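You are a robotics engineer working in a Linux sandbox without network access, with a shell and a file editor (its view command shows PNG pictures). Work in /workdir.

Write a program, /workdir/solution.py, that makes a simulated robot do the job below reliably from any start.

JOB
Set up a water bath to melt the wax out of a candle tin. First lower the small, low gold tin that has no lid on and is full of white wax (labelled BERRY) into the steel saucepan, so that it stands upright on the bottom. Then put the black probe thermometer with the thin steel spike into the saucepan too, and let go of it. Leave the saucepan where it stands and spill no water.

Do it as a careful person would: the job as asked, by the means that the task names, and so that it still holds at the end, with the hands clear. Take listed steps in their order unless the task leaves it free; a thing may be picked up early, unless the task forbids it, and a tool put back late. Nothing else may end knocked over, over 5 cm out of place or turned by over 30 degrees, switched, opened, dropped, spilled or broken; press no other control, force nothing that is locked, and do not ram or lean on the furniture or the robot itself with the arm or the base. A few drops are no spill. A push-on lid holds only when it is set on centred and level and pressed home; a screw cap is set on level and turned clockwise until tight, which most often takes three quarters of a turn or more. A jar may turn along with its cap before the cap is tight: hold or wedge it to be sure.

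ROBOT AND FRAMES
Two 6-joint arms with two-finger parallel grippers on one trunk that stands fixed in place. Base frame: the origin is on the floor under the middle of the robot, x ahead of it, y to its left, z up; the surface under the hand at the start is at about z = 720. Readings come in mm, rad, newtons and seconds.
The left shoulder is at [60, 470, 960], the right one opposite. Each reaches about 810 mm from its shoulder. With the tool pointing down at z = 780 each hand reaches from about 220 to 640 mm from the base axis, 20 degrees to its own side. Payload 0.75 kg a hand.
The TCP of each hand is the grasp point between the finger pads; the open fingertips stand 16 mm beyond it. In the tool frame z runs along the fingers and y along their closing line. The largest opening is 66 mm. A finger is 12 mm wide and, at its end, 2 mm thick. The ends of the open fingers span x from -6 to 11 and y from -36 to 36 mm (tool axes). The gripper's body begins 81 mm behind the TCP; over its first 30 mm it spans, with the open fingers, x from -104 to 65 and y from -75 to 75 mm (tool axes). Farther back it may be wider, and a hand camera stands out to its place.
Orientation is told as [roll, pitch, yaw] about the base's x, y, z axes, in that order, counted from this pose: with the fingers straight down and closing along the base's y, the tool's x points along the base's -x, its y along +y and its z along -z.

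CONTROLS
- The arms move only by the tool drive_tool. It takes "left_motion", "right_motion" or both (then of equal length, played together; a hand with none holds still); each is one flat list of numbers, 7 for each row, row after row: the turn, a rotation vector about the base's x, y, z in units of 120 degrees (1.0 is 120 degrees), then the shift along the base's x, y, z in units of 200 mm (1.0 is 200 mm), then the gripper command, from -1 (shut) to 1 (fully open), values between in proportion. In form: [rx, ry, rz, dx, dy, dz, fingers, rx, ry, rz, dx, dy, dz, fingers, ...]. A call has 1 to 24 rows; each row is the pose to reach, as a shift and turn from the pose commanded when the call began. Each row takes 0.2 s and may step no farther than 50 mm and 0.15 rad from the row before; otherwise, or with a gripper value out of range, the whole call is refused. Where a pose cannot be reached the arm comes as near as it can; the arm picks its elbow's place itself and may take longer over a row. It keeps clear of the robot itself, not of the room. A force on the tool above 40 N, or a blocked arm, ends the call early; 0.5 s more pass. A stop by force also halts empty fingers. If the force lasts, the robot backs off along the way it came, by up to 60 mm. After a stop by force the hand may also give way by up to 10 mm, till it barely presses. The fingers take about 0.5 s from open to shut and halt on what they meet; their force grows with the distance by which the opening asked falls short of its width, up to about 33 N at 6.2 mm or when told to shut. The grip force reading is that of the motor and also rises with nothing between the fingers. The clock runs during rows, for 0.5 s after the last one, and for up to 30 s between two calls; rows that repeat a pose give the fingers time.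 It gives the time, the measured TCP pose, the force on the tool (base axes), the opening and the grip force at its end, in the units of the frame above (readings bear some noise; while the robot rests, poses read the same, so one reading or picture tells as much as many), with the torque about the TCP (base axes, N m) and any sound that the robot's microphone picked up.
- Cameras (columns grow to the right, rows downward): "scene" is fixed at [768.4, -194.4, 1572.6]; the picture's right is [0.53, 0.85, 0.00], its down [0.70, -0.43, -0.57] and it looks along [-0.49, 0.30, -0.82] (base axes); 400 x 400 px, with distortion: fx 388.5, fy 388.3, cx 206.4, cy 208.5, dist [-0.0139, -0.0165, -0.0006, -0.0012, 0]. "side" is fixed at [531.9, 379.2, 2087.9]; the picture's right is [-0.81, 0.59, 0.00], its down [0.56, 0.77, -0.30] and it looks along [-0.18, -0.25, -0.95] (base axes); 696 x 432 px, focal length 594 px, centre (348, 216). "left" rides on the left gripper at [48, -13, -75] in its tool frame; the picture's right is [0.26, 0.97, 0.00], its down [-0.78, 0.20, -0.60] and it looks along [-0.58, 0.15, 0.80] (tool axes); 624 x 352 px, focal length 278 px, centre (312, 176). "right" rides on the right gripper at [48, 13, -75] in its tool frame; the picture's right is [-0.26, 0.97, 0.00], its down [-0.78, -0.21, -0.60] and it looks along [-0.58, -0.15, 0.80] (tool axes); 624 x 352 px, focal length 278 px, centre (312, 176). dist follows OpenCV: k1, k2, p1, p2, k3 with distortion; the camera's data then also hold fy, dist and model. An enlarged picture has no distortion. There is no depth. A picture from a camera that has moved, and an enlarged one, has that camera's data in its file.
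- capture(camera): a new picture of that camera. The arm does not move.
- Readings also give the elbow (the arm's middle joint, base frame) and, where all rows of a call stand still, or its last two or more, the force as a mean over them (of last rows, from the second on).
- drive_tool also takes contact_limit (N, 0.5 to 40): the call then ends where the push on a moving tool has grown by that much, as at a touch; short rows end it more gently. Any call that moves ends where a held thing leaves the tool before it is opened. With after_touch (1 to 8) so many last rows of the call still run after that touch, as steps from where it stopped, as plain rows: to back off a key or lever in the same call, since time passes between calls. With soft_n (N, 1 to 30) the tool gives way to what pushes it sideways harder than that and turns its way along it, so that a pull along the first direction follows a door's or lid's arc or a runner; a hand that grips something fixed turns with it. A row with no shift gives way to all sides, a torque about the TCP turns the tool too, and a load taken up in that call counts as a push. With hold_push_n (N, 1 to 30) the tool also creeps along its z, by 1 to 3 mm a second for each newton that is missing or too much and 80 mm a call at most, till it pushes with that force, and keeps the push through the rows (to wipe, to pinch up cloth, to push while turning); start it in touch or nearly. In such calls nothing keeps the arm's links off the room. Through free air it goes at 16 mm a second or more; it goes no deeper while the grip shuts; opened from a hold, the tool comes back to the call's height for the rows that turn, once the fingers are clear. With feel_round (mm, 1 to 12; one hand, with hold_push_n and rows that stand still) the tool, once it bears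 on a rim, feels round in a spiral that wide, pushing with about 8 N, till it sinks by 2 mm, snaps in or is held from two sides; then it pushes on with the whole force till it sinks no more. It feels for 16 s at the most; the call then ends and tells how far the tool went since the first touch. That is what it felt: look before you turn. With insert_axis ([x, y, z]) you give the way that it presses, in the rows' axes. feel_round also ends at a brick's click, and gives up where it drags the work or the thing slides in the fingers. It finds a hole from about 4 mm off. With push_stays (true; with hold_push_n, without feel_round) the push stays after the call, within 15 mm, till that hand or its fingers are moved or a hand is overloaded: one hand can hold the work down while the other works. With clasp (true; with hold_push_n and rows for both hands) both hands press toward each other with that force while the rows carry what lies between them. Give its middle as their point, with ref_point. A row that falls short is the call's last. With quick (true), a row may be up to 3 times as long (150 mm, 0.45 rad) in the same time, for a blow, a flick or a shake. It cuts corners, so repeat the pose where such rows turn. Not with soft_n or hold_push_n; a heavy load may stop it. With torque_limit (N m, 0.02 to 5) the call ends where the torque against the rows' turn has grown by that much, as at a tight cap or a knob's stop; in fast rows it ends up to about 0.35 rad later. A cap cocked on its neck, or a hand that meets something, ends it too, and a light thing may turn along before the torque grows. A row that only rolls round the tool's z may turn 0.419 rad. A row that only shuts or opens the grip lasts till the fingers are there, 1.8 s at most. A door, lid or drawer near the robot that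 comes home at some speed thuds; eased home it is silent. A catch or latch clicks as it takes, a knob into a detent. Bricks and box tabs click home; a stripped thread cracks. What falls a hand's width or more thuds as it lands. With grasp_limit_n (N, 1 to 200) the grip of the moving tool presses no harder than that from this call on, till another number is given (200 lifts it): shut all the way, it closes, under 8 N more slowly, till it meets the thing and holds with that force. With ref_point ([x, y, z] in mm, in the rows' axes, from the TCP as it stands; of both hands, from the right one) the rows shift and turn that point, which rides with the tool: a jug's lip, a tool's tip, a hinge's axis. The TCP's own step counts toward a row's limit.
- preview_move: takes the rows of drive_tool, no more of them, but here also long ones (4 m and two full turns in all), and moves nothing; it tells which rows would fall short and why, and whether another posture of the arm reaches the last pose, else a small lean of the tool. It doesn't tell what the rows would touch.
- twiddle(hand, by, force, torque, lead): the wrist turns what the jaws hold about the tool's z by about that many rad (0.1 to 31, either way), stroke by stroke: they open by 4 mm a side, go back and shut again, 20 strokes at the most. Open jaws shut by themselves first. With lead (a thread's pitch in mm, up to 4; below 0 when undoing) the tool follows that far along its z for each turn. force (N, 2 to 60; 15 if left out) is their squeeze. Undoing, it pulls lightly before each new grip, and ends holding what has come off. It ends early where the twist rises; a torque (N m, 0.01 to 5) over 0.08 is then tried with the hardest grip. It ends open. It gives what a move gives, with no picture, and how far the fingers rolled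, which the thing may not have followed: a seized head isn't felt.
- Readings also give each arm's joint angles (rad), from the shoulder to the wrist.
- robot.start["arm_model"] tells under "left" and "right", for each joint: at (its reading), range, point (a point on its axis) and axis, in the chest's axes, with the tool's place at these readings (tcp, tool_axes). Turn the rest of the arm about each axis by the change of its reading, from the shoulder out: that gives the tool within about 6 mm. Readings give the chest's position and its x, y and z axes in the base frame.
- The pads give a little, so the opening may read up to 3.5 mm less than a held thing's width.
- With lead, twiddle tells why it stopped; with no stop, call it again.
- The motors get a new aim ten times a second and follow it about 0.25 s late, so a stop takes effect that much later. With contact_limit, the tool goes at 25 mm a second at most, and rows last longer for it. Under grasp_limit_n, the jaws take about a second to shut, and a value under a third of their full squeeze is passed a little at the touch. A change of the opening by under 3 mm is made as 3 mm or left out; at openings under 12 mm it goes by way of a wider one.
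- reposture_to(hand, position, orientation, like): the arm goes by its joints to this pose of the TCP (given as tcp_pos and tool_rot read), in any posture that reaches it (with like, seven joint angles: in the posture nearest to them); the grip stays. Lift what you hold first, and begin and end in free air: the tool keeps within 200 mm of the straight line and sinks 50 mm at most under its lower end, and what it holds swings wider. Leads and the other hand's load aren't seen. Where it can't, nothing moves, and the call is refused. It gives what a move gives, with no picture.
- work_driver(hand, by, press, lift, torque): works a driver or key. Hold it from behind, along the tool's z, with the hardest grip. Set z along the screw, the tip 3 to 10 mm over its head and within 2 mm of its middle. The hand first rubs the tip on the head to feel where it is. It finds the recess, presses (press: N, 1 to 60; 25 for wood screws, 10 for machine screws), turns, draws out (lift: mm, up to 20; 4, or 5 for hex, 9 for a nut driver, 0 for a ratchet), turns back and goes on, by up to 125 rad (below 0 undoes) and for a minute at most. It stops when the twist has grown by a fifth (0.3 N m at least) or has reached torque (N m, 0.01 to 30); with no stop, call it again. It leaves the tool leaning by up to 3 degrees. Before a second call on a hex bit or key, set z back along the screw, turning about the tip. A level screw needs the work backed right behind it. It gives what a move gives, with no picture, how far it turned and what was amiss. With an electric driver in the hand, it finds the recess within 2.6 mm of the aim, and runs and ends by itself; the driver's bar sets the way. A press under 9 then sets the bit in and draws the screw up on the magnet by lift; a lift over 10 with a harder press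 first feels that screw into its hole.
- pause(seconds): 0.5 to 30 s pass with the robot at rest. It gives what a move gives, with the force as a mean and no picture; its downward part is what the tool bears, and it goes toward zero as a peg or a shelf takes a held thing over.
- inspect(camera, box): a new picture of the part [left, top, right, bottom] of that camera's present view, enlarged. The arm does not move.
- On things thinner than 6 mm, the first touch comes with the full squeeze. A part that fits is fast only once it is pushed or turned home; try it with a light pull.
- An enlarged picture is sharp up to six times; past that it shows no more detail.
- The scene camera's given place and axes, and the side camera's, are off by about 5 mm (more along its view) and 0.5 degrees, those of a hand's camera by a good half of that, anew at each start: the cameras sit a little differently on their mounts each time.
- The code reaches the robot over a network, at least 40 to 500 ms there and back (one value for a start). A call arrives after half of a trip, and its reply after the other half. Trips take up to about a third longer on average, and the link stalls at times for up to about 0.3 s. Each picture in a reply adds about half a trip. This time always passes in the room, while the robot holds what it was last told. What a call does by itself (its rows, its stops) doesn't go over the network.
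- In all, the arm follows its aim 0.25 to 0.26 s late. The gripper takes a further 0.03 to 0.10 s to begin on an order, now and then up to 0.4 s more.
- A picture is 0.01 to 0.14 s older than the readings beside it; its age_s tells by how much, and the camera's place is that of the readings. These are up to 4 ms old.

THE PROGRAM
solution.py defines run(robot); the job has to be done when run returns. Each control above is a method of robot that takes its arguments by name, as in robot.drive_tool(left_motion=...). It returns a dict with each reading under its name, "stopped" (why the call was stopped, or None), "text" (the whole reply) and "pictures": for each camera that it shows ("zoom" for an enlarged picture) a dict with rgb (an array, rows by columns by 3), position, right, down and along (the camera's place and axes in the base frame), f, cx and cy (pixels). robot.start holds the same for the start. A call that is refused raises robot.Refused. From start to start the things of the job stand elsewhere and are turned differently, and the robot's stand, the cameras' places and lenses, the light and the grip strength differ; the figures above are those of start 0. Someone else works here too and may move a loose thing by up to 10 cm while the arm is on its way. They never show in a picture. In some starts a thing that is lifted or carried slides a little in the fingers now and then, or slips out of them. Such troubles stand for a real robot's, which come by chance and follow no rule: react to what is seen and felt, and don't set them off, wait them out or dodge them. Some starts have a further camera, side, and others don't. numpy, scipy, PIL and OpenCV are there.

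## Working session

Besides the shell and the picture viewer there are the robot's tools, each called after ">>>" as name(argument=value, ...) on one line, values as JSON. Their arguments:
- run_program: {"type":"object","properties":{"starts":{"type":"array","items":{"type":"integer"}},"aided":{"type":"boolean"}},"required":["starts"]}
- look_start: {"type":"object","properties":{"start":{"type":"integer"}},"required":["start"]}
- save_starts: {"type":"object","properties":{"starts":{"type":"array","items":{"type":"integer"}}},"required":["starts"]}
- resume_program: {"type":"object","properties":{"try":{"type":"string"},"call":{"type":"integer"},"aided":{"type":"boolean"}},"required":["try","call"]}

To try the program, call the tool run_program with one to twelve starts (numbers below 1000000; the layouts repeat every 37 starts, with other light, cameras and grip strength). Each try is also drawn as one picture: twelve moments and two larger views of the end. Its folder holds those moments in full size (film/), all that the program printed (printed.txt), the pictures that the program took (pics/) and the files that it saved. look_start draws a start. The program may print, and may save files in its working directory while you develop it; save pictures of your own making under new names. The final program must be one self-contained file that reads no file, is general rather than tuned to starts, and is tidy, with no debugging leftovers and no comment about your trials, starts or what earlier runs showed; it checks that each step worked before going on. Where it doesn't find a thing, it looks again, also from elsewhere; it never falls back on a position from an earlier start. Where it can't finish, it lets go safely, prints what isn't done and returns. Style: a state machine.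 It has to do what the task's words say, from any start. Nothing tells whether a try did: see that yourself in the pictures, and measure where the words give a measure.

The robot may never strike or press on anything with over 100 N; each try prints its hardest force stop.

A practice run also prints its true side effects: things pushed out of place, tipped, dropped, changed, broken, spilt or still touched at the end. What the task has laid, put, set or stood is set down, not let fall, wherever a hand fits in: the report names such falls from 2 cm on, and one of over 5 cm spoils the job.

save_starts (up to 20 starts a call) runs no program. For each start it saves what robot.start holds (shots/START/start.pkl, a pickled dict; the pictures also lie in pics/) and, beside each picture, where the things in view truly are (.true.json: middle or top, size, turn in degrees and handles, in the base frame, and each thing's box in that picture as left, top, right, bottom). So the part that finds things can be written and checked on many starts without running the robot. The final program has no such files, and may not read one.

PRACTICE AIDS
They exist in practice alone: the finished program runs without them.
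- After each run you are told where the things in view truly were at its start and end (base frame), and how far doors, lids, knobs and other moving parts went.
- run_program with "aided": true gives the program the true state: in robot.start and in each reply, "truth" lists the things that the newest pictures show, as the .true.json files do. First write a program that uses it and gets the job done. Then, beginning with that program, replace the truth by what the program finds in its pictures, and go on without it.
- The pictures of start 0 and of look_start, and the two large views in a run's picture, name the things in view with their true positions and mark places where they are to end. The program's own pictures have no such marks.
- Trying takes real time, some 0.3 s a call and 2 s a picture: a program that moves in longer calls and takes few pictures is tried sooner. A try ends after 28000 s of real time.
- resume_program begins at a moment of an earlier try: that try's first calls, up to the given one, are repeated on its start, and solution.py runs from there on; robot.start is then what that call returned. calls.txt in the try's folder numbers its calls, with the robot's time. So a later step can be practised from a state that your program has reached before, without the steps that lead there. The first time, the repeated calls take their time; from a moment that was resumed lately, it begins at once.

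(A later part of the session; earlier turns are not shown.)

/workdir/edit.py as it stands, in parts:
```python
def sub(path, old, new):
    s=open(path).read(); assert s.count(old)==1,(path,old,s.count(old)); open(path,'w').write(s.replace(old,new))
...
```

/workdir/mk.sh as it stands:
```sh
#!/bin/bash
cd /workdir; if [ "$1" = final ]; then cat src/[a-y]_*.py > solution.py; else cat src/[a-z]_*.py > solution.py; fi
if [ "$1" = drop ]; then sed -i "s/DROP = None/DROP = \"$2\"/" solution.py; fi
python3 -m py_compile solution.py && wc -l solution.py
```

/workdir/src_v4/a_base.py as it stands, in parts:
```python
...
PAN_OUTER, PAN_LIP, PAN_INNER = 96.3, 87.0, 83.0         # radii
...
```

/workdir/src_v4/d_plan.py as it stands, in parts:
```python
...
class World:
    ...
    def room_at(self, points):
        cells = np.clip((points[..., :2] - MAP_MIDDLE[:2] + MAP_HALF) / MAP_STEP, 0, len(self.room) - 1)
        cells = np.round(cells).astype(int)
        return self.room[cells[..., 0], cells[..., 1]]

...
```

```bash
cd /workdir && cat src/d_plan.py
```

```text
# ---------------------------------------------------------------- planning

STAND_FRONT, STAND_TOP = 178.0, 835.0
MAP_MIDDLE, MAP_HALF, MAP_STEP = np.array([420.0, 0.0, TABLE]), 420.0, 4.0
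RELAY_COST = 3.0
WIDE_OPENING = {Tin: FULL_OPENING, Probe: 50.0}
NARROW_OPENING = {Tin: FULL_OPENING, Probe: 29.0}


def approach_opening(thing, pose):
    return WIDE_OPENING[thing] - 14 * thing.is_aloft(pose)


def hand_points(opening):
    """Points on the outside of the fingers, the camera and the gripper's body, in the tool frame."""
    points = [(x, sign * (opening / 2 + y), z) for sign in (1, -1) for z, xs, y in (
        (FINGERTIP, (-2, 10), 4.5), (-12, (-12, 14), 16), (-35, (-21, 17), 22), (-58, (-29, 20), 27)) for x in xs]
    points += [(x, y, -66) for x in (45, 65) for y in (-25, 25)]
    points += [(x, y, -81) for x in (-104, -70, -35, 0, 35, 65) for y in (-75, 75)]
    return np.array(points + [(x, y, -81) for x in (-104, 65) for y in (-37, 0, 37)], float)


def body_points(thing):
    if thing is Tin:
        return circle(TIN_RADIUS, 0, 12)
    return np.array([(s - PROBE_GRIP, y, 0) for s in (0, 40, 80) for y in (-10, 10)]
                    + [(s - PROBE_GRIP, 0, 0) for s in (110, 140, 170, PROBE_LENGTH)], float)


def half_chord(radius, offset):
    return np.sqrt(radius ** 2 - offset ** 2)


def leaning_poses(pan, offset, heading, run, inside=True, tip_down=True):
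    """Poses of the thermometer leaning on the rim, along a line that passes the pan's axis by offset.
    Its low end lies run beyond the rim, on the pan's bottom or else on the table."""
    rim = -half_chord(PAN_LIP, offset) if inside else half_chord(PAN_OUTER, offset)
    end, under_end, under_rim = (Probe.TIP, 2.0, PROBE_AXIS) if tip_down else (Probe.REAR, 6.0, 2.0)
    height = PAN_FLOOR * inside + under_end
    slope = np.arctan2(PAN_RIM - height, run) + np.arcsin(under_rim / np.hypot(PAN_RIM - height, run))
    axes = turn(slope[:, None] * ACROSS) @ yawed(0.0 if tip_down else np.pi)
    foot = np.stack([rim + run, offset, np.full_like(run, height)], -1)
    return Pose(pan.at, yawed(heading)) @ Pose(foot - axes @ end, axes)


def leaning_families(pan):
    """All the ways in which the thermometer may come to lean on the pan, one array of poses for each kind."""
    for inside, tip_down in product((True, False), repeat=2):
        offset, heading, run = combinations(np.arange(-63, 64, 3.5), np.arange(144) * 2.5 * DEG,
                                            np.arange(115 if tip_down else 55, 172, 4))
        fit = run < half_chord(PAN_LIP, offset) + half_chord(PAN_INNER, offset) if inside else run > 0
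        yield leaning_poses(pan, offset[fit], heading[fit], run[fit], inside, tip_down)


def holds(thing):
    """Ways to hold a thing, as tool poses in its frame, with their costs."""
    if thing is Tin:
        ways = product((0,), (0, -5, 5, -10, 10, -15, 15), (0, -4, 4))
        grip, depth = np.array([0, 0, 14.0]), 5.0
    else:
        ways = product((0, 180), (-35, -25, -14, -7, 0, 7, 14, 21), (0, -5, 5, -10, 10, -15, 15))
        grip, depth = np.array([0, 0, PROBE_AXIS]), 6.5
    tips, poses, costs = hand_points(WIDE_OPENING[thing]), [], []
    for yaw, pitch, roll in ways:
        axes = Rotation.from_euler("zxy", [yaw, roll, -pitch], degrees=True).as_matrix() @ TOOL_DOWN
        pose = Pose(grip - axes @ [PAD, 0, FINGERTIP - depth], axes)
        poses.append(pose.shifted(max(0.0, -pose.points(tips)[:, 2].min()) * UP))
        costs.append((pitch / 10) ** 2 + (roll / 5) ** 2 if thing is Tin
                     else ((pitch - 9) / 14) ** 2 + (roll / 7) ** 2 + 2 * (yaw != 0))
    return Pose.stack(poses), np.array(costs)


class World:
    """Where the things were last seen, and which parts of the table are bare."""

    def __init__(self):
        self.where = {}
        self.room = None

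    def map_table(self, views):
        """How far each place is from the table's edge and from clutter; the job's things are kept apart."""
        bare = cluttered = False
        for view in views:
            for thing, pose in self.where.items():
                for solid in thing.solids(12.0):
                    view.hide(pose.points(solid))
            _, channels = view.from_above(MAP_MIDDLE, MAP_HALF, MAP_STEP)
            roughness = cv2.morphologyEx(np.nan_to_num(channels), cv2.MORPH_GRADIENT, np.ones((5, 5))).max(-1)
            glare = (channels @ LIGHT > 0) & (roughness < 0.16)
            wood = glare | ((foreign(channels) < 0) & (np.abs(channels @ GOLD) < 0.1))
            bare, cluttered = bare | wood, cluttered | (np.isfinite(channels).all(-1) & ~wood)
        _, parts, sizes, _ = cv2.connectedComponentsWithStats(cv2.erode(bare.astype(np.uint8), None))
        top = (parts > 0) & (sizes[parts, cv2.CC_STAT_AREA] > 0.3 * sizes[1:, cv2.CC_STAT_AREA].max(initial=0))
        table = np.zeros(bare.shape, np.uint8)
        if top.any():
            cv2.fillConvexPoly(table, cv2.convexHull(cv2.findNonZero(top.astype(np.uint8))), 1)
        self.room = MAP_STEP * cv2.distanceTransform(table & (bare | ~cluttered), cv2.DIST_L2, 5)

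    def room_at(self, points):
        cells = np.clip((points[..., :2] - MAP_MIDDLE[:2] + MAP_HALF) / MAP_STEP, 0, len(self.room) - 1)
        cells = np.round(cells).astype(int)
        return self.room[cells[..., 0], cells[..., 1]]

    def from_pan(self, point):
        return np.linalg.norm((point - self.where[Pan].at)[:2])

    def in_pan(self, thing, pose):
        if thing is not Probe:
            return self.from_pan(pose.at) < PAN_OUTER
        foot = min(pose.points([Probe.REAR, Probe.TIP]), key=lambda end: end[2])
        return Probe.is_aloft(pose) and self.from_pan(foot) < PAN_OUTER

    def shift_pan(self, pose):
        """Note the pan's new place; what stands in it goes along. Gives the shift."""
        shift = pose.at - self.where[Pan].at
        for thing in [thing for thing, known in self.where.items() if self.in_pan(thing, known)]:
            self.where[thing] = self.where[thing].shifted(shift)
        return shift

    def from_overhangs(self, points):
        """How far points are from the stand and the pan's handle, both taken down to the table."""
        pan = self.where[Pan]
        handle = pan.points([[PAN_OUTER + 15, 0, 0], [HANDLE_END - 15, 0, 0]])[:, :2]
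        return np.minimum(np.maximum(points[..., 0] - STAND_FRONT, points[..., 2] - STAND_TOP),
                          np.maximum(segment_distance(points[..., :2], *handle) - 18,
                                     points[..., 2] - pan.at[2] - PAN_RIM))

    def clearance(self, points, carried):
        """How far points are from the stand, the pan and the other thing, all taken down to the table."""
        pan = self.where[Pan]
        flat, height = points[..., :2], points[..., 2] - pan.at[2]
        wall = np.abs(np.linalg.norm(flat - pan.at[:2], axis=-1) - (PAN_OUTER + PAN_INNER) / 2)
        gaps = [self.from_overhangs(points), np.maximum(wall - (PAN_OUTER - PAN_INNER) / 2, height - PAN_RIM)]
        if carried is not Tin and Tin in self.where:
            tin = self.where[Tin].at
            gaps.append(np.maximum(np.linalg.norm(flat - tin[:2], axis=-1) - TIN_RADIUS,
                                   points[..., 2] - tin[2] - TIN_HEIGHT))
        if carried is not Probe and Probe in self.where:
            ends = self.where[Probe].points([Probe.REAR, Probe.TIP])[:, :2]
            gaps.append(np.maximum(segment_distance(flat, *ends) - 8, height - 2 * PROBE_AXIS))
        return np.min(gaps, 0)

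    def hand_cost(self, arm, tools, thing, opening):
        """The cost of each tool pose for the arm's posture, there and above, and for its clearance."""
        cost = arm.strain(tools) + 0.3 * arm.strain(tools.shifted(70 * UP))
        open_ = cost < NEVER / 10
        gap = self.clearance(tools[open_].points(hand_points(opening)), thing).min(-1)
        cost[open_] += 4 * beyond(-gap, -20, -2)
        return cost

    def way_out(self, arm, thing, hold):
        """The least level shift after which nothing overhangs the hand's load."""
        load = arm.tool.points(hold.local(body_points(thing)))
        if self.from_overhangs(load).min() > 12:
            return np.zeros(3)
        shifts = np.pad(square_grid(90, 10).reshape(-1, 2), ((0, 0), (0, 1)))
        tools, loads = Pose(arm.tool.at + shifts, np.tile(arm.tool.axes, (len(shifts), 1, 1))), load + shifts[:, None]
        gap = np.minimum(self.clearance(loads, thing), self.room_at(loads) + 10).min(-1)
        costs = np.linalg.norm(shifts, axis=1) + 8 * np.maximum(20 - gap, 0) + 5 * arm.strain(tools)
        return shifts[costs.argmin()]

    def crossing_height(self, arm, goal, thing, hold):
        """The lowest height at which the hand and its load get to goal well clear of everything."""
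        load = hold.local(body_points(thing))
        for height in np.arange(TABLE + 60, CROSSING_HEIGHT, 15):
            path = arm.path(arm.tool.raised_to(height), goal.raised_to(height), 12)
            points = path.points(np.vstack([load, hand_points(arm.opening)]))
            gap = min(self.clearance(points, thing).min(), points[..., 2].min() - TABLE - 10)
            if gap > 18 and self.room_at(path.points(load)).min() > 10:
                return height
        return CROSSING_HEIGHT

    def places_in_pan(self, thing):
        """Poses in which the thing may rest in the pan, with their costs."""
        pan = self.where[Pan]
        if thing is Tin:
            off, side, yaw = combinations((12, 18, 24), HEADINGS[::2], HEADINGS)
            spots = pan.at + off[:, None] * (yawed(side) @ AHEAD) + PAN_FLOOR * UP
            return Pose(spots, yawed(yaw)), (24 - off) / 8
        offset, heading, spare = combinations(np.arange(-28, 29, 4), HEADINGS, (9, 5))
        poses = leaning_poses(pan, offset, heading, half_chord(PAN_LIP, offset) + half_chord(PAN_INNER - spare, offset))
        line = poses.points(np.linspace(Probe.REAR, Probe.TIP, 40))[..., :2]
        off, to_tin = (np.linalg.norm(line - other.at[:2], axis=-1).min(-1) for other in (pan, self.where[Tin]))
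        to_handle = np.linalg.norm(line[:, 0] - pan.points(PAN_OUTER * AHEAD)[:2], axis=-1)
        return poses, ((off / 32) ** 2 + (9 - spare) / 2.5 + 2 * beyond(TIN_RADIUS - to_tin, -18, -5)
                       + beyond(-to_handle, -60, -30))

    def places_on_table(self, thing, arms):
        """Free places that all these arms come near: poses by place and heading, with their costs."""
        spots = np.pad(square_grid(260, 20).reshape(-1, 2), ((0, 0), (0, 1))) + MAP_MIDDLE
        near = np.max([np.linalg.norm((spots - arm.shoulder)[:, :2], axis=1) for arm in arms], 0) < 645
        spots = spots[near & (self.room_at(spots) > 20)]
        shape = (len(spots), len(HEADINGS))
        poses = Pose(np.broadcast_to(spots[:, None], shape + (3,)), np.broadcast_to(yawed(HEADINGS), shape + (3, 3)))
        points = poses.points(body_points(thing))
        gap = np.minimum(self.room_at(points), self.clearance(points, thing)).min(-1)
        return poses, 3 * beyond(-gap, -55, -12)

    def pick_costs(self, arm, thing, ways):
        """For each hold, the cheapest frame of the thing (the round tin has many) to take it by, and its cost.
        The arm errs most along its reach, so the fingers, which barely span the tin, had better close across it."""
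        seen = self.where[thing]
        poses = Pose.stack([Pose(seen.at, yawed(yaw)) for yaw in HEADINGS] if thing is Tin else [seen])
        tools, opening = poses[:, None] @ ways, approach_opening(thing, seen)
        beside = np.array([[PAD, sign * (opening / 2 + 14), FINGERTIP] for sign in (1, -1)])
        crowding = np.clip(1 - self.room_at(tools.points(beside)) / 12, 0, 1).sum(-1)
        costs = self.hand_cost(arm, tools, thing, opening) + 0.7 * crowding
        if thing is Tin:
            costs += np.cos(bearing(tools.axes[..., 1]) - bearing(seen.at - arm.shoulder)) ** 2
        return poses[costs.argmin(0)], costs.min(0)

    def place_costs(self, arm, thing, places, costs, ways):
        """The cost of setting the thing down, for each place and each hold."""
        total = np.full(costs.shape + (len(ways.at),), NEVER)
        fit = costs < NEVER / 10
        total[fit] = costs[fit][:, None] + self.hand_cost(arm, places[fit][:, None] @ ways, thing,
                                                          NARROW_OPENING[thing])
        return total

    def best_place_in_pan(self, arm, thing, hold):
        """The best place for a thing that is in the hand, sparing needless turns; None if there is none."""
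        places, costs = self.places_in_pan(thing)
        turning = np.linalg.norm(turn_of(places.axes @ hold.axes @ arm.tool.axes.T), axis=-1)
        total = self.place_costs(arm, thing, places, costs + 0.2 * turning, Pose.stack([hold]))[:, 0]
        return places[total.argmin()] if total.min() < NEVER / 10 else None

    def plan(self, thing, arms):
        """The next carry: into the pan, or to a place on the table from which it can be taken there."""
        ways, way_costs = holds(thing)
        in_pan, in_pan_costs = self.places_in_pan(thing)
        picks = {arm: self.pick_costs(arm, thing, ways) for arm in arms}
        finish = {arm: self.place_costs(arm, thing, in_pan, in_pan_costs, ways) + way_costs for arm in arms}
        options = []
        for arm in arms:
            total = finish[arm] + picks[arm][1]
            place, way = np.unravel_index(total.argmin(), total.shape)
            options.append(Carry(total.min(), arm, picks[arm][0][way], ways[way], in_pan[place], True))
        if all(option.cost > RELAY_COST for option in options):
            spots, spot_costs = self.places_on_table(thing, arms)
            if spot_costs.size:
                there = {arm: self.place_costs(arm, thing, spots, spot_costs / 2, ways) for arm in arms}
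                onward = np.min([(there[arm] + finish[arm].min(0)).min(-1) for arm in arms], 0)
                if thing is Tin:
                    onward = onward.min(1, keepdims=True)
                for arm in arms:
                    total = there[arm] + onward[..., None] + picks[arm][1] + way_costs + RELAY_COST
                    spot, heading, way = np.unravel_index(total.argmin(), total.shape)
                    options.append(Carry(total.min(), arm, picks[arm][0][way], ways[way], spots[spot, heading], False))
        return min((option for option in options if option.cost < NEVER / 10), key=lambda o: o.cost, default=None)


@dataclass
class Carry:
    cost: float
    arm: Arm
    source: Pose                 # the thing where it is taken
    hold: Pose                   # the tool in the thing's frame
    place: Pose                  # the thing where it is set down
    into_pan: bool
    tries: int = 0
    may_press: bool = False      # it is seen to have no buttons underneath
```

```bash
cd /workdir && cat src/b_vision.py
```

```text
# ---------------------------------------------------------------- pictures

LIGHT, PALE, GOLD = np.eye(3)


def camera_of(picture):
    return Pose(np.array(picture["position"], float),
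                np.array([picture["right"], picture["down"], picture["along"]], float).T)


class View:
    """A picture and its camera. Its channels tell how much lighter, paler and more golden
    (below zero: redder) than the wooden top each pixel is; hidden pixels are NaN."""

    def __init__(self, picture, camera=None, hidden=()):
        self.camera = camera or camera_of(picture)
        self.focal = np.array([picture["f"], picture.get("fy", picture["f"])], float)
        self.centre = np.array([picture["cx"], picture["cy"]], float) - 0.5
        self.dist = picture.get("dist")
        log = np.log(cv2.GaussianBlur(np.asarray(picture["rgb"], np.float32), (0, 0), 0.7) + 20)
        pale = log[..., 2] - log[..., 0]
        self.channels = np.dstack([log.mean(2), pale, log[..., 1] - log[..., 0] - 0.47 * pale])
        warm = pale < -0.3
        self.channels -= (np.median(self.channels[warm], axis=0) if warm.mean() > 0.1
                          else np.median(self.channels, axis=(0, 1)) + 0.5 * LIGHT - 0.7 * PALE)
        for solid in hidden:
            self.hide(solid)

    def project(self, points):
        q = self.camera.local(points)
        xy = q[..., :2] / np.maximum(q[..., 2:], 1.0)
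        if self.dist is not None:
            k1, k2, p1, p2, k3 = self.dist
            x, y = xy[..., 0], xy[..., 1]
            r2 = np.minimum(x * x + y * y, 1.0)
            gain = 1 + r2 * (k1 + r2 * (k2 + r2 * k3))
            xy = np.stack([x * gain + 2 * p1 * x * y + p2 * (r2 + 2 * x * x),
                           y * gain + p1 * (r2 + 2 * y * y) + 2 * p2 * x * y], -1)
        return xy * self.focal + self.centre

    def hide(self, solid):
        hull = cv2.convexHull(np.round(np.clip(self.project(solid), -9999, 9999)).astype(np.int32))
        mask = cv2.fillConvexPoly(np.zeros(self.channels.shape[:2], np.uint8), hull, 1)
        self.channels[mask > 0] = np.nan

    def sample(self, pixels):
        pixels = np.clip(pixels, -9, 9999).astype(np.float32)
        return cv2.remap(self.channels, pixels[..., 0], pixels[..., 1], cv2.INTER_LINEAR,
                         borderValue=(np.nan,) * 4)

    def redness(self, points, blur=1):
        """How red the picture is at these points, or within about blur pixels across."""
        red = cv2.dilate(np.nan_to_num(-self.channels @ GOLD).clip(0, 0.3), np.ones((blur, blur)))
        cells = np.clip(np.round(self.project(points)).astype(int) + 1, 0, np.add(red.shape[::-1], 1))
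        return np.pad(red, 1)[cells[..., 1], cells[..., 0]]

    def from_above(self, middle, half, step):
        """The picture laid on the level plane through middle: the points and their channels."""
        points = np.pad(square_grid(half, step), ((0, 0), (0, 0), (0, 1))) + middle
        return points, self.sample(self.project(points))


def square_grid(half, step):
    ticks = np.arange(-int(half / step), int(half / step) + 1) * float(step)
    return np.stack(np.meshgrid(ticks, ticks, indexing="ij"), -1)


def ramp(values, low, high):
    """-1 at low, +1 at high, and 0 where nothing is seen."""
    return np.nan_to_num(np.clip(2 * (values - low) / (high - low) - 1, -1, 1)).astype(np.float32)


def foreign(channels):
    """+1 where a pixel is not bare wood, -1 where it is."""
    return np.maximum(ramp(channels @ PALE, 0.12, 0.4), ramp(-channels @ LIGHT, 0.35, 0.8))


def contrast(image, inside, outside=None):
    """For each place, the image's mean over one pattern less that over another."""
    kernel = inside / inside.sum() - (0 if outside is None else outside / outside.sum())
    return cv2.filter2D(image, -1, kernel.astype(np.float32), borderType=cv2.BORDER_CONSTANT)


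def peaks(score, count, apart):
    score = score.copy()
    for _ in range(count):
        i, j = np.unravel_index(np.argmax(score), score.shape)
        yield i, j
        score[max(i - apart, 0):i + apart, max(j - apart, 0):j + apart] = -9


def edge_group(points, inward, channel, width=1.0):
    """Points of an edge, across which the channel rises going inward, over at least width."""
    return np.hstack([points, np.broadcast_to(inward, points.shape),
                      np.tile(np.append(channel, width), (len(points), 1))])


def round_edge(radius, height, channel, width=1.0, count=60):
    return edge_group(circle(radius, height, count), -circle(1.0, 0, count), channel, width)


def outline(corners, eye, channel, width, count):
    """Evenly spaced points on the outline that a convex solid shows to an eye."""
    along = unit(corners.mean(0) - eye)
    right = unit(np.cross(along, AHEAD))
    flat = (corners - eye) @ np.array([right, np.cross(along, right)]).T / ((corners - eye) @ along)[:, None]
    hull = cv2.convexHull(flat.astype(np.float32), returnPoints=False).ravel()
    hull = corners[np.append(hull, hull[0])]
    sides = np.diff(hull, axis=0)
    run = np.cumsum(np.append(0, np.linalg.norm(np.cross(sides, along), axis=1)))
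    at = (np.arange(count) + 0.5) * run[-1] / count
    k = np.searchsorted(run, at) - 1
    points = hull[k] + sides[k] * ((at - run[k]) / np.diff(run)[k])[:, None]
    return edge_group(points, unit(np.cross(points - eye, sides[k])), channel, width)


def crossing_radius(eye, points, height):
    """How far from a thing's axis the lines of sight to these points cross that height."""
    t = (height - eye[2]) / (points[:, 2] - eye[2])
    return np.linalg.norm((eye + t[:, None] * (points[:, :3] - eye))[:, :2], axis=1)


def find_steps(view, pixels, normals, channel, reach, width):
    """The strongest rise of each edge's channel along its normal: offset in pixels and height."""
    span = int(np.ceil(2 * max(reach, 2.0)))
    half = np.clip(np.round(2 * width), 3, 16).astype(int)[:, None]
    pad = span + half.max()
    offsets = np.arange(-pad, pad + 1) * 0.5
    profile = view.sample(pixels[:, None] + offsets[None, :, None] * normals[:, None])
    profile[..., 1] = np.minimum(profile[..., 1], 0.6)
    profile = np.einsum("ntc,nc->nt", profile, channel)
    sums, gaps = np.cumsum(np.nan_to_num(profile), 1), np.cumsum(np.isnan(profile), 1)
    rows, at = np.arange(len(pixels))[:, None], np.arange(pad - span, pad + span + 1)[None]
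    before = np.maximum(at - half - 1, 0)
    rise = (sums[rows, at + half] - sums[rows, at] - sums[rows, at - 1] + sums[rows, before]) / half
    rise[gaps[rows, at + half] > gaps[rows, before]] = np.nan
    seen = np.isfinite(rise[:, span - 2:span + 3]).all(1)
    rise = np.nan_to_num(rise)
    best = np.clip(np.argmax(rise * (1 - 0.4 * np.linspace(-1, 1, 2 * span + 1) ** 2), 1), 1, 2 * span - 1)
    a, b, c = (rise[rows[:, 0], best + k] for k in (-1, 0, 1))
    return 0.5 * (best - span + np.clip(0.5 * (a - c) / np.minimum(a - 2 * b + c, -1e-6), -1, 1)), b, seen


@dataclass
class Fit:
    pose: Pose
    support: float               # the share of the edges in view that were found
    seen: float                  # the share of the edges that were in view
    stray: float                 # how far it lies from its start, in units of the spread

    def merit(self):
        return self.support + 0.3 * self.seen


def fit_edges(view, edges, start, spread, reaches):
    """Move a model from start till its edges lie on the picture's. spread is how far it may
    be off along and about its own axes, reaches how far each round searches."""
    def posed(x):
        return start @ Pose(x[:3] * spread[:3], turn(x[3:] * spread[3:]))

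    def misses(x):
        return np.sum((view.project(posed(x).points(points)) - pixels) * normals, 1) - offsets

    spread, x = np.asarray(spread, float), np.zeros(6)
    for reach in reaches:
        pose = posed(x)
        model = edges(pose.local(view.camera.at))
        points = model[:, :3]
        pixels = view.project(pose.points(points))
        normals = unit(view.project(pose.points(points + 0.1 * model[:, 3:6])) - pixels)
        scale = view.focal[0] / np.median(view.camera.local(pose.points(points))[:, 2].clip(20))
        offsets, rise, seen = find_steps(view, pixels, normals, model[:, 6:9], reach * scale, model[:, 9] * scale)
        strength = np.clip((rise - 0.03) / 0.05, 0, 1) * seen
        noise = max(0.7, 0.15 * scale, reach * scale / 4)
        for _ in range(4):
            miss = misses(x)
            slope = np.stack([(misses(x + d) - miss) / 1e-3 for d in np.eye(6) * 1e-3], 1)
            weight = strength / (noise ** 2 + miss ** 2)
            x = x - np.linalg.solve(slope.T @ (slope * weight[:, None]) + np.eye(6), slope.T @ (weight * miss) + x)
    found = strength * (np.abs(misses(x)) < max(1.2, 0.5 * scale * reaches[-1]))
    return Fit(posed(x), found.sum() / max(seen.sum(), 1), seen.mean(), np.abs(x[:3]).max())


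class Thing:
    """How a thing looks: rough places for it in a view, and the edges of its model as an eye sees them."""

    @classmethod
    def models(cls):
        return [cls.edges]

    @staticmethod
    def other_side():
        return None

    @staticmethod
    def plausible(view, fit):
        return True

    @staticmethod
    def variants(pose):
        return [pose]

    @staticmethod
    def spread(height, tilt):
        """For fit_edges, of a thing that stands level, given the doubt in the camera's height and tilt."""
        return [15, 15, height, tilt, tilt, 0]

    @staticmethod
    def is_aloft(pose):
        return False

    @classmethod
    def levelled(cls, pose):
        if cls.is_aloft(pose):
            return pose
        return Pose(pose.points(cls.middle * UP) - cls.middle * UP, yawed(pose.yaw))


class Pan(Thing):
    name, size, middle = "saucepan", 135.0, 85.0
    reaches, least_support = (14, 10, 6, 4, 3), 0.4

    @staticmethod
    def candidates(view, near, half, count):
        points, channels = view.from_above(near + (PAN_RIM - 2) * UP, half + 110, 3)
        steel, r = ramp(channels @ PALE, 0.15, 0.45), np.linalg.norm(square_grid(112, 3), axis=-1)
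        around = (r > 99) & (r < 112)
        score = contrast(steel, r < 90, around) + contrast(steel, (r > 80) & (r < 94), around)
        return [Pose(points[k] - (PAN_RIM - 2) * UP, np.eye(3)) for k in peaks(score, count, 20)]

    @staticmethod
    def edges(eye):
        water = round_edge(82.0, 15.0, 0.5 * LIGHT, 2.0)
        return np.vstack([round_edge(PAN_OUTER, PAN_RIM - 2, PALE, 3.0, 120),
                          water[crossing_radius(eye, water, PAN_RIM) < 80]])

    @staticmethod
    def plausible(view, fit):
        """A short piece of its rim is like many another edge, so it has to match well."""
        return fit.support > 0.65 - 0.25 * fit.seen

    @staticmethod
    def solids(spare):
        handle = product((PAN_OUTER - 10, HANDLE_END + spare), (-17 - spare, 17 + spare), (65, PAN_RIM + 5))
        return [drum(PAN_OUTER + spare, PAN_RIM), list(handle)]

    @staticmethod
    def with_handle(view, pose):
        """The pose turned to the handle: a narrow strip off the rim that is unlike the wood beside it."""
        angles = np.arange(180) * 2 * DEG
        strip = np.array([[[r, y, 75.0 + 0.06 * (r - 100)] for r in range(106, 235, 4)]
                          for y in (-34, -27, -7, 0, 7, 27, 34)], float)
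        points = pose.at + np.einsum("aij,yrj->ayri", yawed(angles), strip)
        channels = view.sample(view.project(points.reshape(180, -1, 3))).reshape(points.shape)
        unlike = np.nan_to_num(np.minimum(np.abs(channels @ LIGHT) + np.abs(channels @ PALE), 0.7), nan=0.3)
        rough = np.nan_to_num(np.minimum(np.abs(np.diff(channels[:, 2:5] @ LIGHT, axis=2)), 0.3))
        score = unlike[:, 2:5].mean((1, 2)) - 0.7 * unlike[:, [0, 1, 5, 6]].mean((1, 2)) + 3 * rough.mean((1, 2))
        return Pose(pose.at, yawed(angles[np.argmax(score)]))


class Tin(Thing):
    name, size, middle = "candle tin", 70.0, 30.0
    reaches, least_support = (5, 3, 2, 1.5, 1.2), 0.6

    @staticmethod
    def candidates(view, near, half, count):
        points, channels = view.from_above(near + 30 * UP, half + 36, 1.5)
        wax = np.minimum(ramp(channels @ PALE, 0.1, 0.4), ramp(channels @ LIGHT, -0.9, -0.5))
        metal = np.maximum(ramp(channels @ GOLD, 0.0, 0.1), ramp(-channels @ PALE, -0.2, 0.2))
        r = np.linalg.norm(square_grid(36, 1.5), axis=-1)
        score = contrast(wax, r < 20) + contrast(metal, (r > 26) & (r < 31))
        return [Pose(points[k] - 30 * UP, np.eye(3)) for k in peaks(score, count, 20)]

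    @staticmethod
    def edges(eye):
        rim, lip, wax = (round_edge(28.65, TIN_HEIGHT, 1.5 * GOLD, 0.7), round_edge(27.65, TIN_HEIGHT, PALE),
                         round_edge(28.7, 21.8, PALE))
        return np.vstack([rim[crossing_radius(eye, rim, 22.0) > 29.8],
                          lip[crossing_radius(eye, lip, 22.0) < 27.4],
                          wax[crossing_radius(eye, wax, TIN_HEIGHT) < 27.2]])

    @staticmethod
    def solids(spare):
        return [drum(TIN_RADIUS + spare, TIN_HEIGHT)]


class Probe(Thing):
    name, size, middle = "thermometer", 160.0, 10.0
    reaches, least_support = (5, 3, 2, 1.5, 1.2), 0.66
    REAR = np.array([-PROBE_GRIP, 0, PROBE_AXIS])
    TIP = np.array([PROBE_LENGTH - PROBE_GRIP, 0, PROBE_AXIS])
    RINGS, BUTTONS = (11.7, 68.2), (20.6, 58.0)
    BODY = np.vstack([np.roll(circle(share, along, 24), 1, 1) * [1, 10.5, PROBE_AXIS]
                      for along, share in ((0, 0.72), (3.5, 0.97), (8, 1), (70, 1), (74, 0.85), (80, 0.35))])

    @staticmethod
    def candidates(view, near, half, count):
        points, channels = view.from_above(near + 10 * UP, half + 110, 2)
        body = ramp(channels @ PALE, 0.15, 0.45) + 0.3 * ramp(-channels @ LIGHT, 0.3, 0.9)
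        red = np.nan_to_num(np.clip(-channels @ GOLD, 0, 0.3)).astype(np.float32)
        steel = np.nan_to_num(np.clip(channels @ PALE, 0, 0.6)).astype(np.float32)
        grid, angles, scores = square_grid(120, 2), np.arange(60) * 6 * DEG, []
        for angle in angles:
            s = grid @ [np.cos(angle), np.sin(angle)] + PROBE_GRIP
            w = np.abs(grid @ [-np.sin(angle), np.cos(angle)])
            core, along = (s > 1) & (s < 78) & (w < 8), (s > 90) & (s < 160)
            around = (s > -16) & (s < 96) & (w < 19) & ((w > 13) | (s < -3) | ((s > 81) & (w > 6)))
            scores.append(contrast(body, core, around) + 5 * contrast(red, core)
                          + 4 * contrast(steel, along & (w < 3.5), along & (w > 5) & (w < 11)))
        best = np.argmax(scores, 0)
        return [Pose(points[k] - 10 * UP, yawed(angles[best[k]])) for k in peaks(np.max(scores, 0), count, 25)]

    @staticmethod
    def variants(pose):
        """Its body is much alike from either end, and a small error in height slides it along."""
        turned = Pose(pose.points([80 - 2 * PROBE_GRIP, 0, 0]), pose.axes @ yawed(np.pi))
        return [p.shifted(s * p.axes[:, 0]) for p in (pose, turned) for s in (0, -5, 5, -10, 10)]

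    @staticmethod
    def spread(height, tilt):
        return [15, 15, height, 0, tilt, 0.1]

    @staticmethod
    def contour(eye):
        return outline(Probe.REAR + Probe.BODY, eye, 0.5 * (PALE - LIGHT), 1.5, 40)

    @staticmethod
    def spike(eye, gleam):
        side = unit(np.cross(AHEAD, eye - Probe.REAR))
        axis = Probe.REAR + np.linspace(92, 188, 14)[:, None] * AHEAD
        return np.vstack([edge_group(axis + 1.7 * out, -out, 0.7 * PALE + gleam * LIGHT) for out in (side, -side)])

    @staticmethod
    def rings(eye):
        facing = np.arctan2(eye[2] - PROBE_AXIS, eye[1]) + np.linspace(-0.6, 0.6, 5)
        arc = Probe.REAR + np.stack([0 * facing, 10.3 * np.cos(facing), 8.3 * np.sin(facing)], -1)
        return np.vstack([edge_group(arc + (ring + 0.9 * sign) * AHEAD, -sign * AHEAD, -GOLD, 0.7)
                          for ring in Probe.RINGS for sign in (1, -1)])

    @staticmethod
    def face():
        """The grey panel and the two red buttons."""
        groups = [round_edge(3.2, 9.0, -GOLD, 1.0, 8) + np.pad(s * AHEAD, (0, 7)) for s in Probe.BUTTONS]
        for sign in (1, -1):
            side = np.linspace([18, 6.3 * sign, 8.5], [61, 6.3 * sign, 8.5], 6)
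            end = np.linspace([39.3 + 23.7 * sign, -4.5, 8.5], [39.3 + 23.7 * sign, 4.5, 8.5], 3)
            groups += [edge_group(side, -sign * ACROSS, 0.3 * LIGHT, 0.5),
                       edge_group(end, -sign * AHEAD, 0.3 * LIGHT, 0.5)]
        return np.vstack(groups) + np.pad(Probe.REAR, (0, 7))

    @staticmethod
    def edges(eye):
        return np.vstack([Probe.contour(eye), Probe.spike(eye, 0.3), Probe.rings(eye), Probe.face()])

    @staticmethod
    def other_side():
        return ProbeFaceDown

    @staticmethod
    def solids(spare):
        return [Probe.REAR + list(product((-spare, end + spare), (-y - spare, y + spare), (-z, z)))
                for end, y, z in ((PROBE_BODY, 10.5, PROBE_AXIS), (PROBE_LENGTH, 2, 2))]

    @staticmethod
    def shows_buttons(view, pose):
        spots = [[s + ds, y, 9] for s in Probe.BUTTONS for ds in (-2, 0, 2) for y in (-3, 0, 3)]
        return view.redness(pose.points(Probe.REAR + spots)).max() > 0.2

    @staticmethod
    def is_aloft(pose):
        return abs(pose.axes[2, 0]) > 0.25


class ProbeAloft(Probe):
    """The thermometer off the table. Against the pan its outline is faint, and its spike dark or bright."""
    least_support = 0.5

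    @staticmethod
    def edges(eye, gleam=0.3):
        return np.vstack([Probe.spike(eye, gleam), Probe.rings(eye), Probe.face()])

    @classmethod
    def models(cls):
        return [partial(cls.edges, gleam=gleam) for gleam in (0.3, -0.3)]

    @staticmethod
    def variants(pose):
        return [pose.shifted(pose.axes @ (x, y, 0)) for x, y in ((0, 0), (-6, 0), (6, 0), (0, -6), (0, 6))]

    @staticmethod
    def likeliest(view, poses, count):
        """Of many poses, those that are not seen end on and have both rings on red pixels."""
        marks = Probe.REAR + [[s, y, z] for s in Probe.RINGS for y, z in ((-6, 6.8), (0, 8.3), (6, 6.8))]
        red = view.redness(poses.points(marks), 3).reshape(-1, 2, 3).mean(2).min(1)
        red[np.abs(np.sum(unit(poses.at - view.camera.at) * poses.axes[..., 0], -1)) > 0.85] = 0
        return [poses[k] for k in np.argsort(-red)[:count] if red[k] > 0.07]


class ProbeFaceDown(ProbeAloft):
    """The thermometer as it may lie after a fall."""
    least_support = 0.42

    @staticmethod
    def edges(eye, gleam=0.3):
        return np.vstack([Probe.contour(eye), Probe.spike(eye, gleam), Probe.rings(eye)])

    @staticmethod
    def other_side():
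        return None

    @staticmethod
    def plausible(view, fit):
        rings = view.redness(fit.pose.points(Probe.REAR + [[s, 0, 8.3] for s in Probe.RINGS]), 3)
        return fit.support > 0.8 - 0.4 * fit.seen and rings.max() > 0.08 and not Probe.shows_buttons(view, fit.pose)


def best_fit(view, thing, starts, spread, least_seen=0.25):
    """The best of the fits from these starting poses, or None if none is borne out by the picture."""
    while thing:
        fits = [fit_edges(view, edges, start, spread, thing.reaches) for edges in thing.models() for start in starts]
        fits = [fit for fit in fits if fit.seen > least_seen and fit.support > thing.least_support
                and fit.stray < 3.2 and thing.plausible(view, fit)]
        if fits:
            return max(fits, key=Fit.merit)
        thing = thing.other_side()
    return None


def better(fit, rival):
    """The fit, unless its rival is clearly better. Either may be None."""
    return rival if fit is None or (rival and rival.merit() > fit.merit() + 0.08) else fit


def locate(view, thing, near, half, spread, count=2):
    """The fit of a thing that stands within about half of near, or None."""
    for rough in thing.candidates(view, near, half, count):
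        fit = best_fit(view, thing, thing.variants(rough), spread)
        if fit:
            return fit
    return None


def finger_solids(opening):
    """Corners of the two fingers in the tool frame, with a little to spare."""
    corners = np.array([[10, -0.3, 17.6], [-2.6, -0.3, 17.6], [8.5, 5, 17], [22.2, 32, -50],
                        [-27, 6.2, -50], [-27, 32, -50], [22.2, 6.2, -50], [-2.6, 5, 17]])
    return [(corners + [0, opening / 2, 0]) * [1, sign, 1] for sign in (1, -1)]


def finger_edges(opening):
    groups = []
    for sign in (1, -1):
        for a, b, inward, count in (((7.71, 4.37, 16), (13.51, 16.04, -12), (-1, 0, 0), 14),
                                    ((9.3, 0.31, 16.71), (-1.85, 0.31, 16.91), (0, 0, -1), 6),
                                    ((-1.85, 0.31, 16.91), (-20.62, 5.49, -35), (1, 0, 0), 14)):
            line = np.linspace(a, b, 100)[np.linspace(12, 88, count).astype(int)] + [0, opening / 2, 0]
            groups.append(np.hstack([line, np.tile(unit(np.subtract(b, a)), (count, 1)), np.tile(inward, (count, 1))])
                          * np.tile([1, sign, 1], 3))
    return np.vstack(groups)


def true_mount(picture, nominal, opening):
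    """Where a hand's camera sits in the tool frame, from the outline of the fingers in its picture."""
    view, model = View(picture, nominal), finger_edges(opening)

    def edges(eye):
        normal = unit(np.cross(model[:, 3:6], model[:, :3] - eye))
        normal *= np.sign(np.sum(normal * model[:, 6:], 1))[:, None]
        return edge_group(model[:, :3], normal, 0.3 * (PALE - LIGHT), 0.4)

    about_camera = Pose(nominal.at, np.eye(3))
    fit = fit_edges(view, lambda eye: edges(eye + nominal.at) - np.pad(nominal.at, (0, 7)), about_camera,
                    [2.5, 2.5, 2.5] + [0.2 * DEG] * 3, (7, 5, 3, 2, 1, 0.7))
    return about_camera @ fit.pose.inverse() @ nominal if fit.support > 0.5 else None
```

```bash
cd /workdir && cat edit.py && cat > e13.py <<'EOF'
from edit import *
sub(D, """        spots = spots[near & (self.room_at(spots) > 20)]
""", """        beside_pan = np.linalg.norm((spots - self.where[Pan].at)[:, :2], axis=1) > PAN_OUTER
        spots = spots[near & beside_pan & (self.room_at(spots) > 20)]
""")
EOF
python3 e13.py && ./mk.sh && cat res.py && cat src/z_dev.py | head -12
```

```text
def sub(path, old, new):
    s=open(path).read(); assert s.count(old)==1,(path,old,s.count(old)); open(path,'w').write(s.replace(old,new))
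def between(path,a,b,new):
    s=open(path).read(); assert s.count(a)==1,(path,a,s.count(a)); i=s.index(a); j=s.index(b,i); open(path,'w').write(s[:i]+new+s[j:])
A,B,C,D,E,Z=['/workdir/src/'+n+'.py' for n in 'a_base b_vision c_arm d_plan e_job z_dev'.split()]
1539 solution.py
import sys,glob,re
# brief digest of a batch of runs
for d in sorted(glob.glob('/workdir/runs/%s_start*'%sys.argv[1]),key=lambda x:int(x.split('start')[-1])):
    L=open(d+'/log.txt').read().split('\n'); out=[]
    for l in L:
        if l.startswith('=='):
            w=l.split(); out.append({'survey':'S','plan':'','view_pan':'V','approach':' A'+(w[3][0]+w[4][0] if len(w)>4 else ''),'grasp':'G','bring':'B','set_down':'D','release':'R','check_pan':'C','finish':' F'}.get(w[1],' <'+w[1]+'>'))
        elif re.search(r'op [\d.]+ \S',l): out.append(' !'+re.split(r'op [\d.]+ ',l)[1][:28]+'! ')
    print(d.split('start')[-1],''.join(out),'|',open(d+'/printed.txt').read().strip().replace('\n',' ')[:70] if 'Done' not in open(d+'/printed.txt').read() else '')


# ---- dev hook
import pickle, time, traceback
np.set_printoptions(precision=1, suppress=True, linewidth=170)
_log = open("log.txt", "w"); _n = [0]; _job = [None]; _views = []; _moves = []
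def L(*a): print(*a, file=_log, flush=True)
_init = View.__init__
def _vi(self, picture, camera=None, hidden=()):
    _init(self, picture, camera, hidden); self.rgb = picture["rgb"]; _n[0] += 1; self.n = _n[0]
    _views.append(({k: v for k, v in picture.items()}, self.camera.at, self.camera.axes, [np.array(h) for h in hidden]))
    self.im = np.ascontiguousarray(np.asarray(self.rgb)[:, :, ::-1]).copy(); cv2.imwrite("o%03d.jpg" % self.n, self.im)
```

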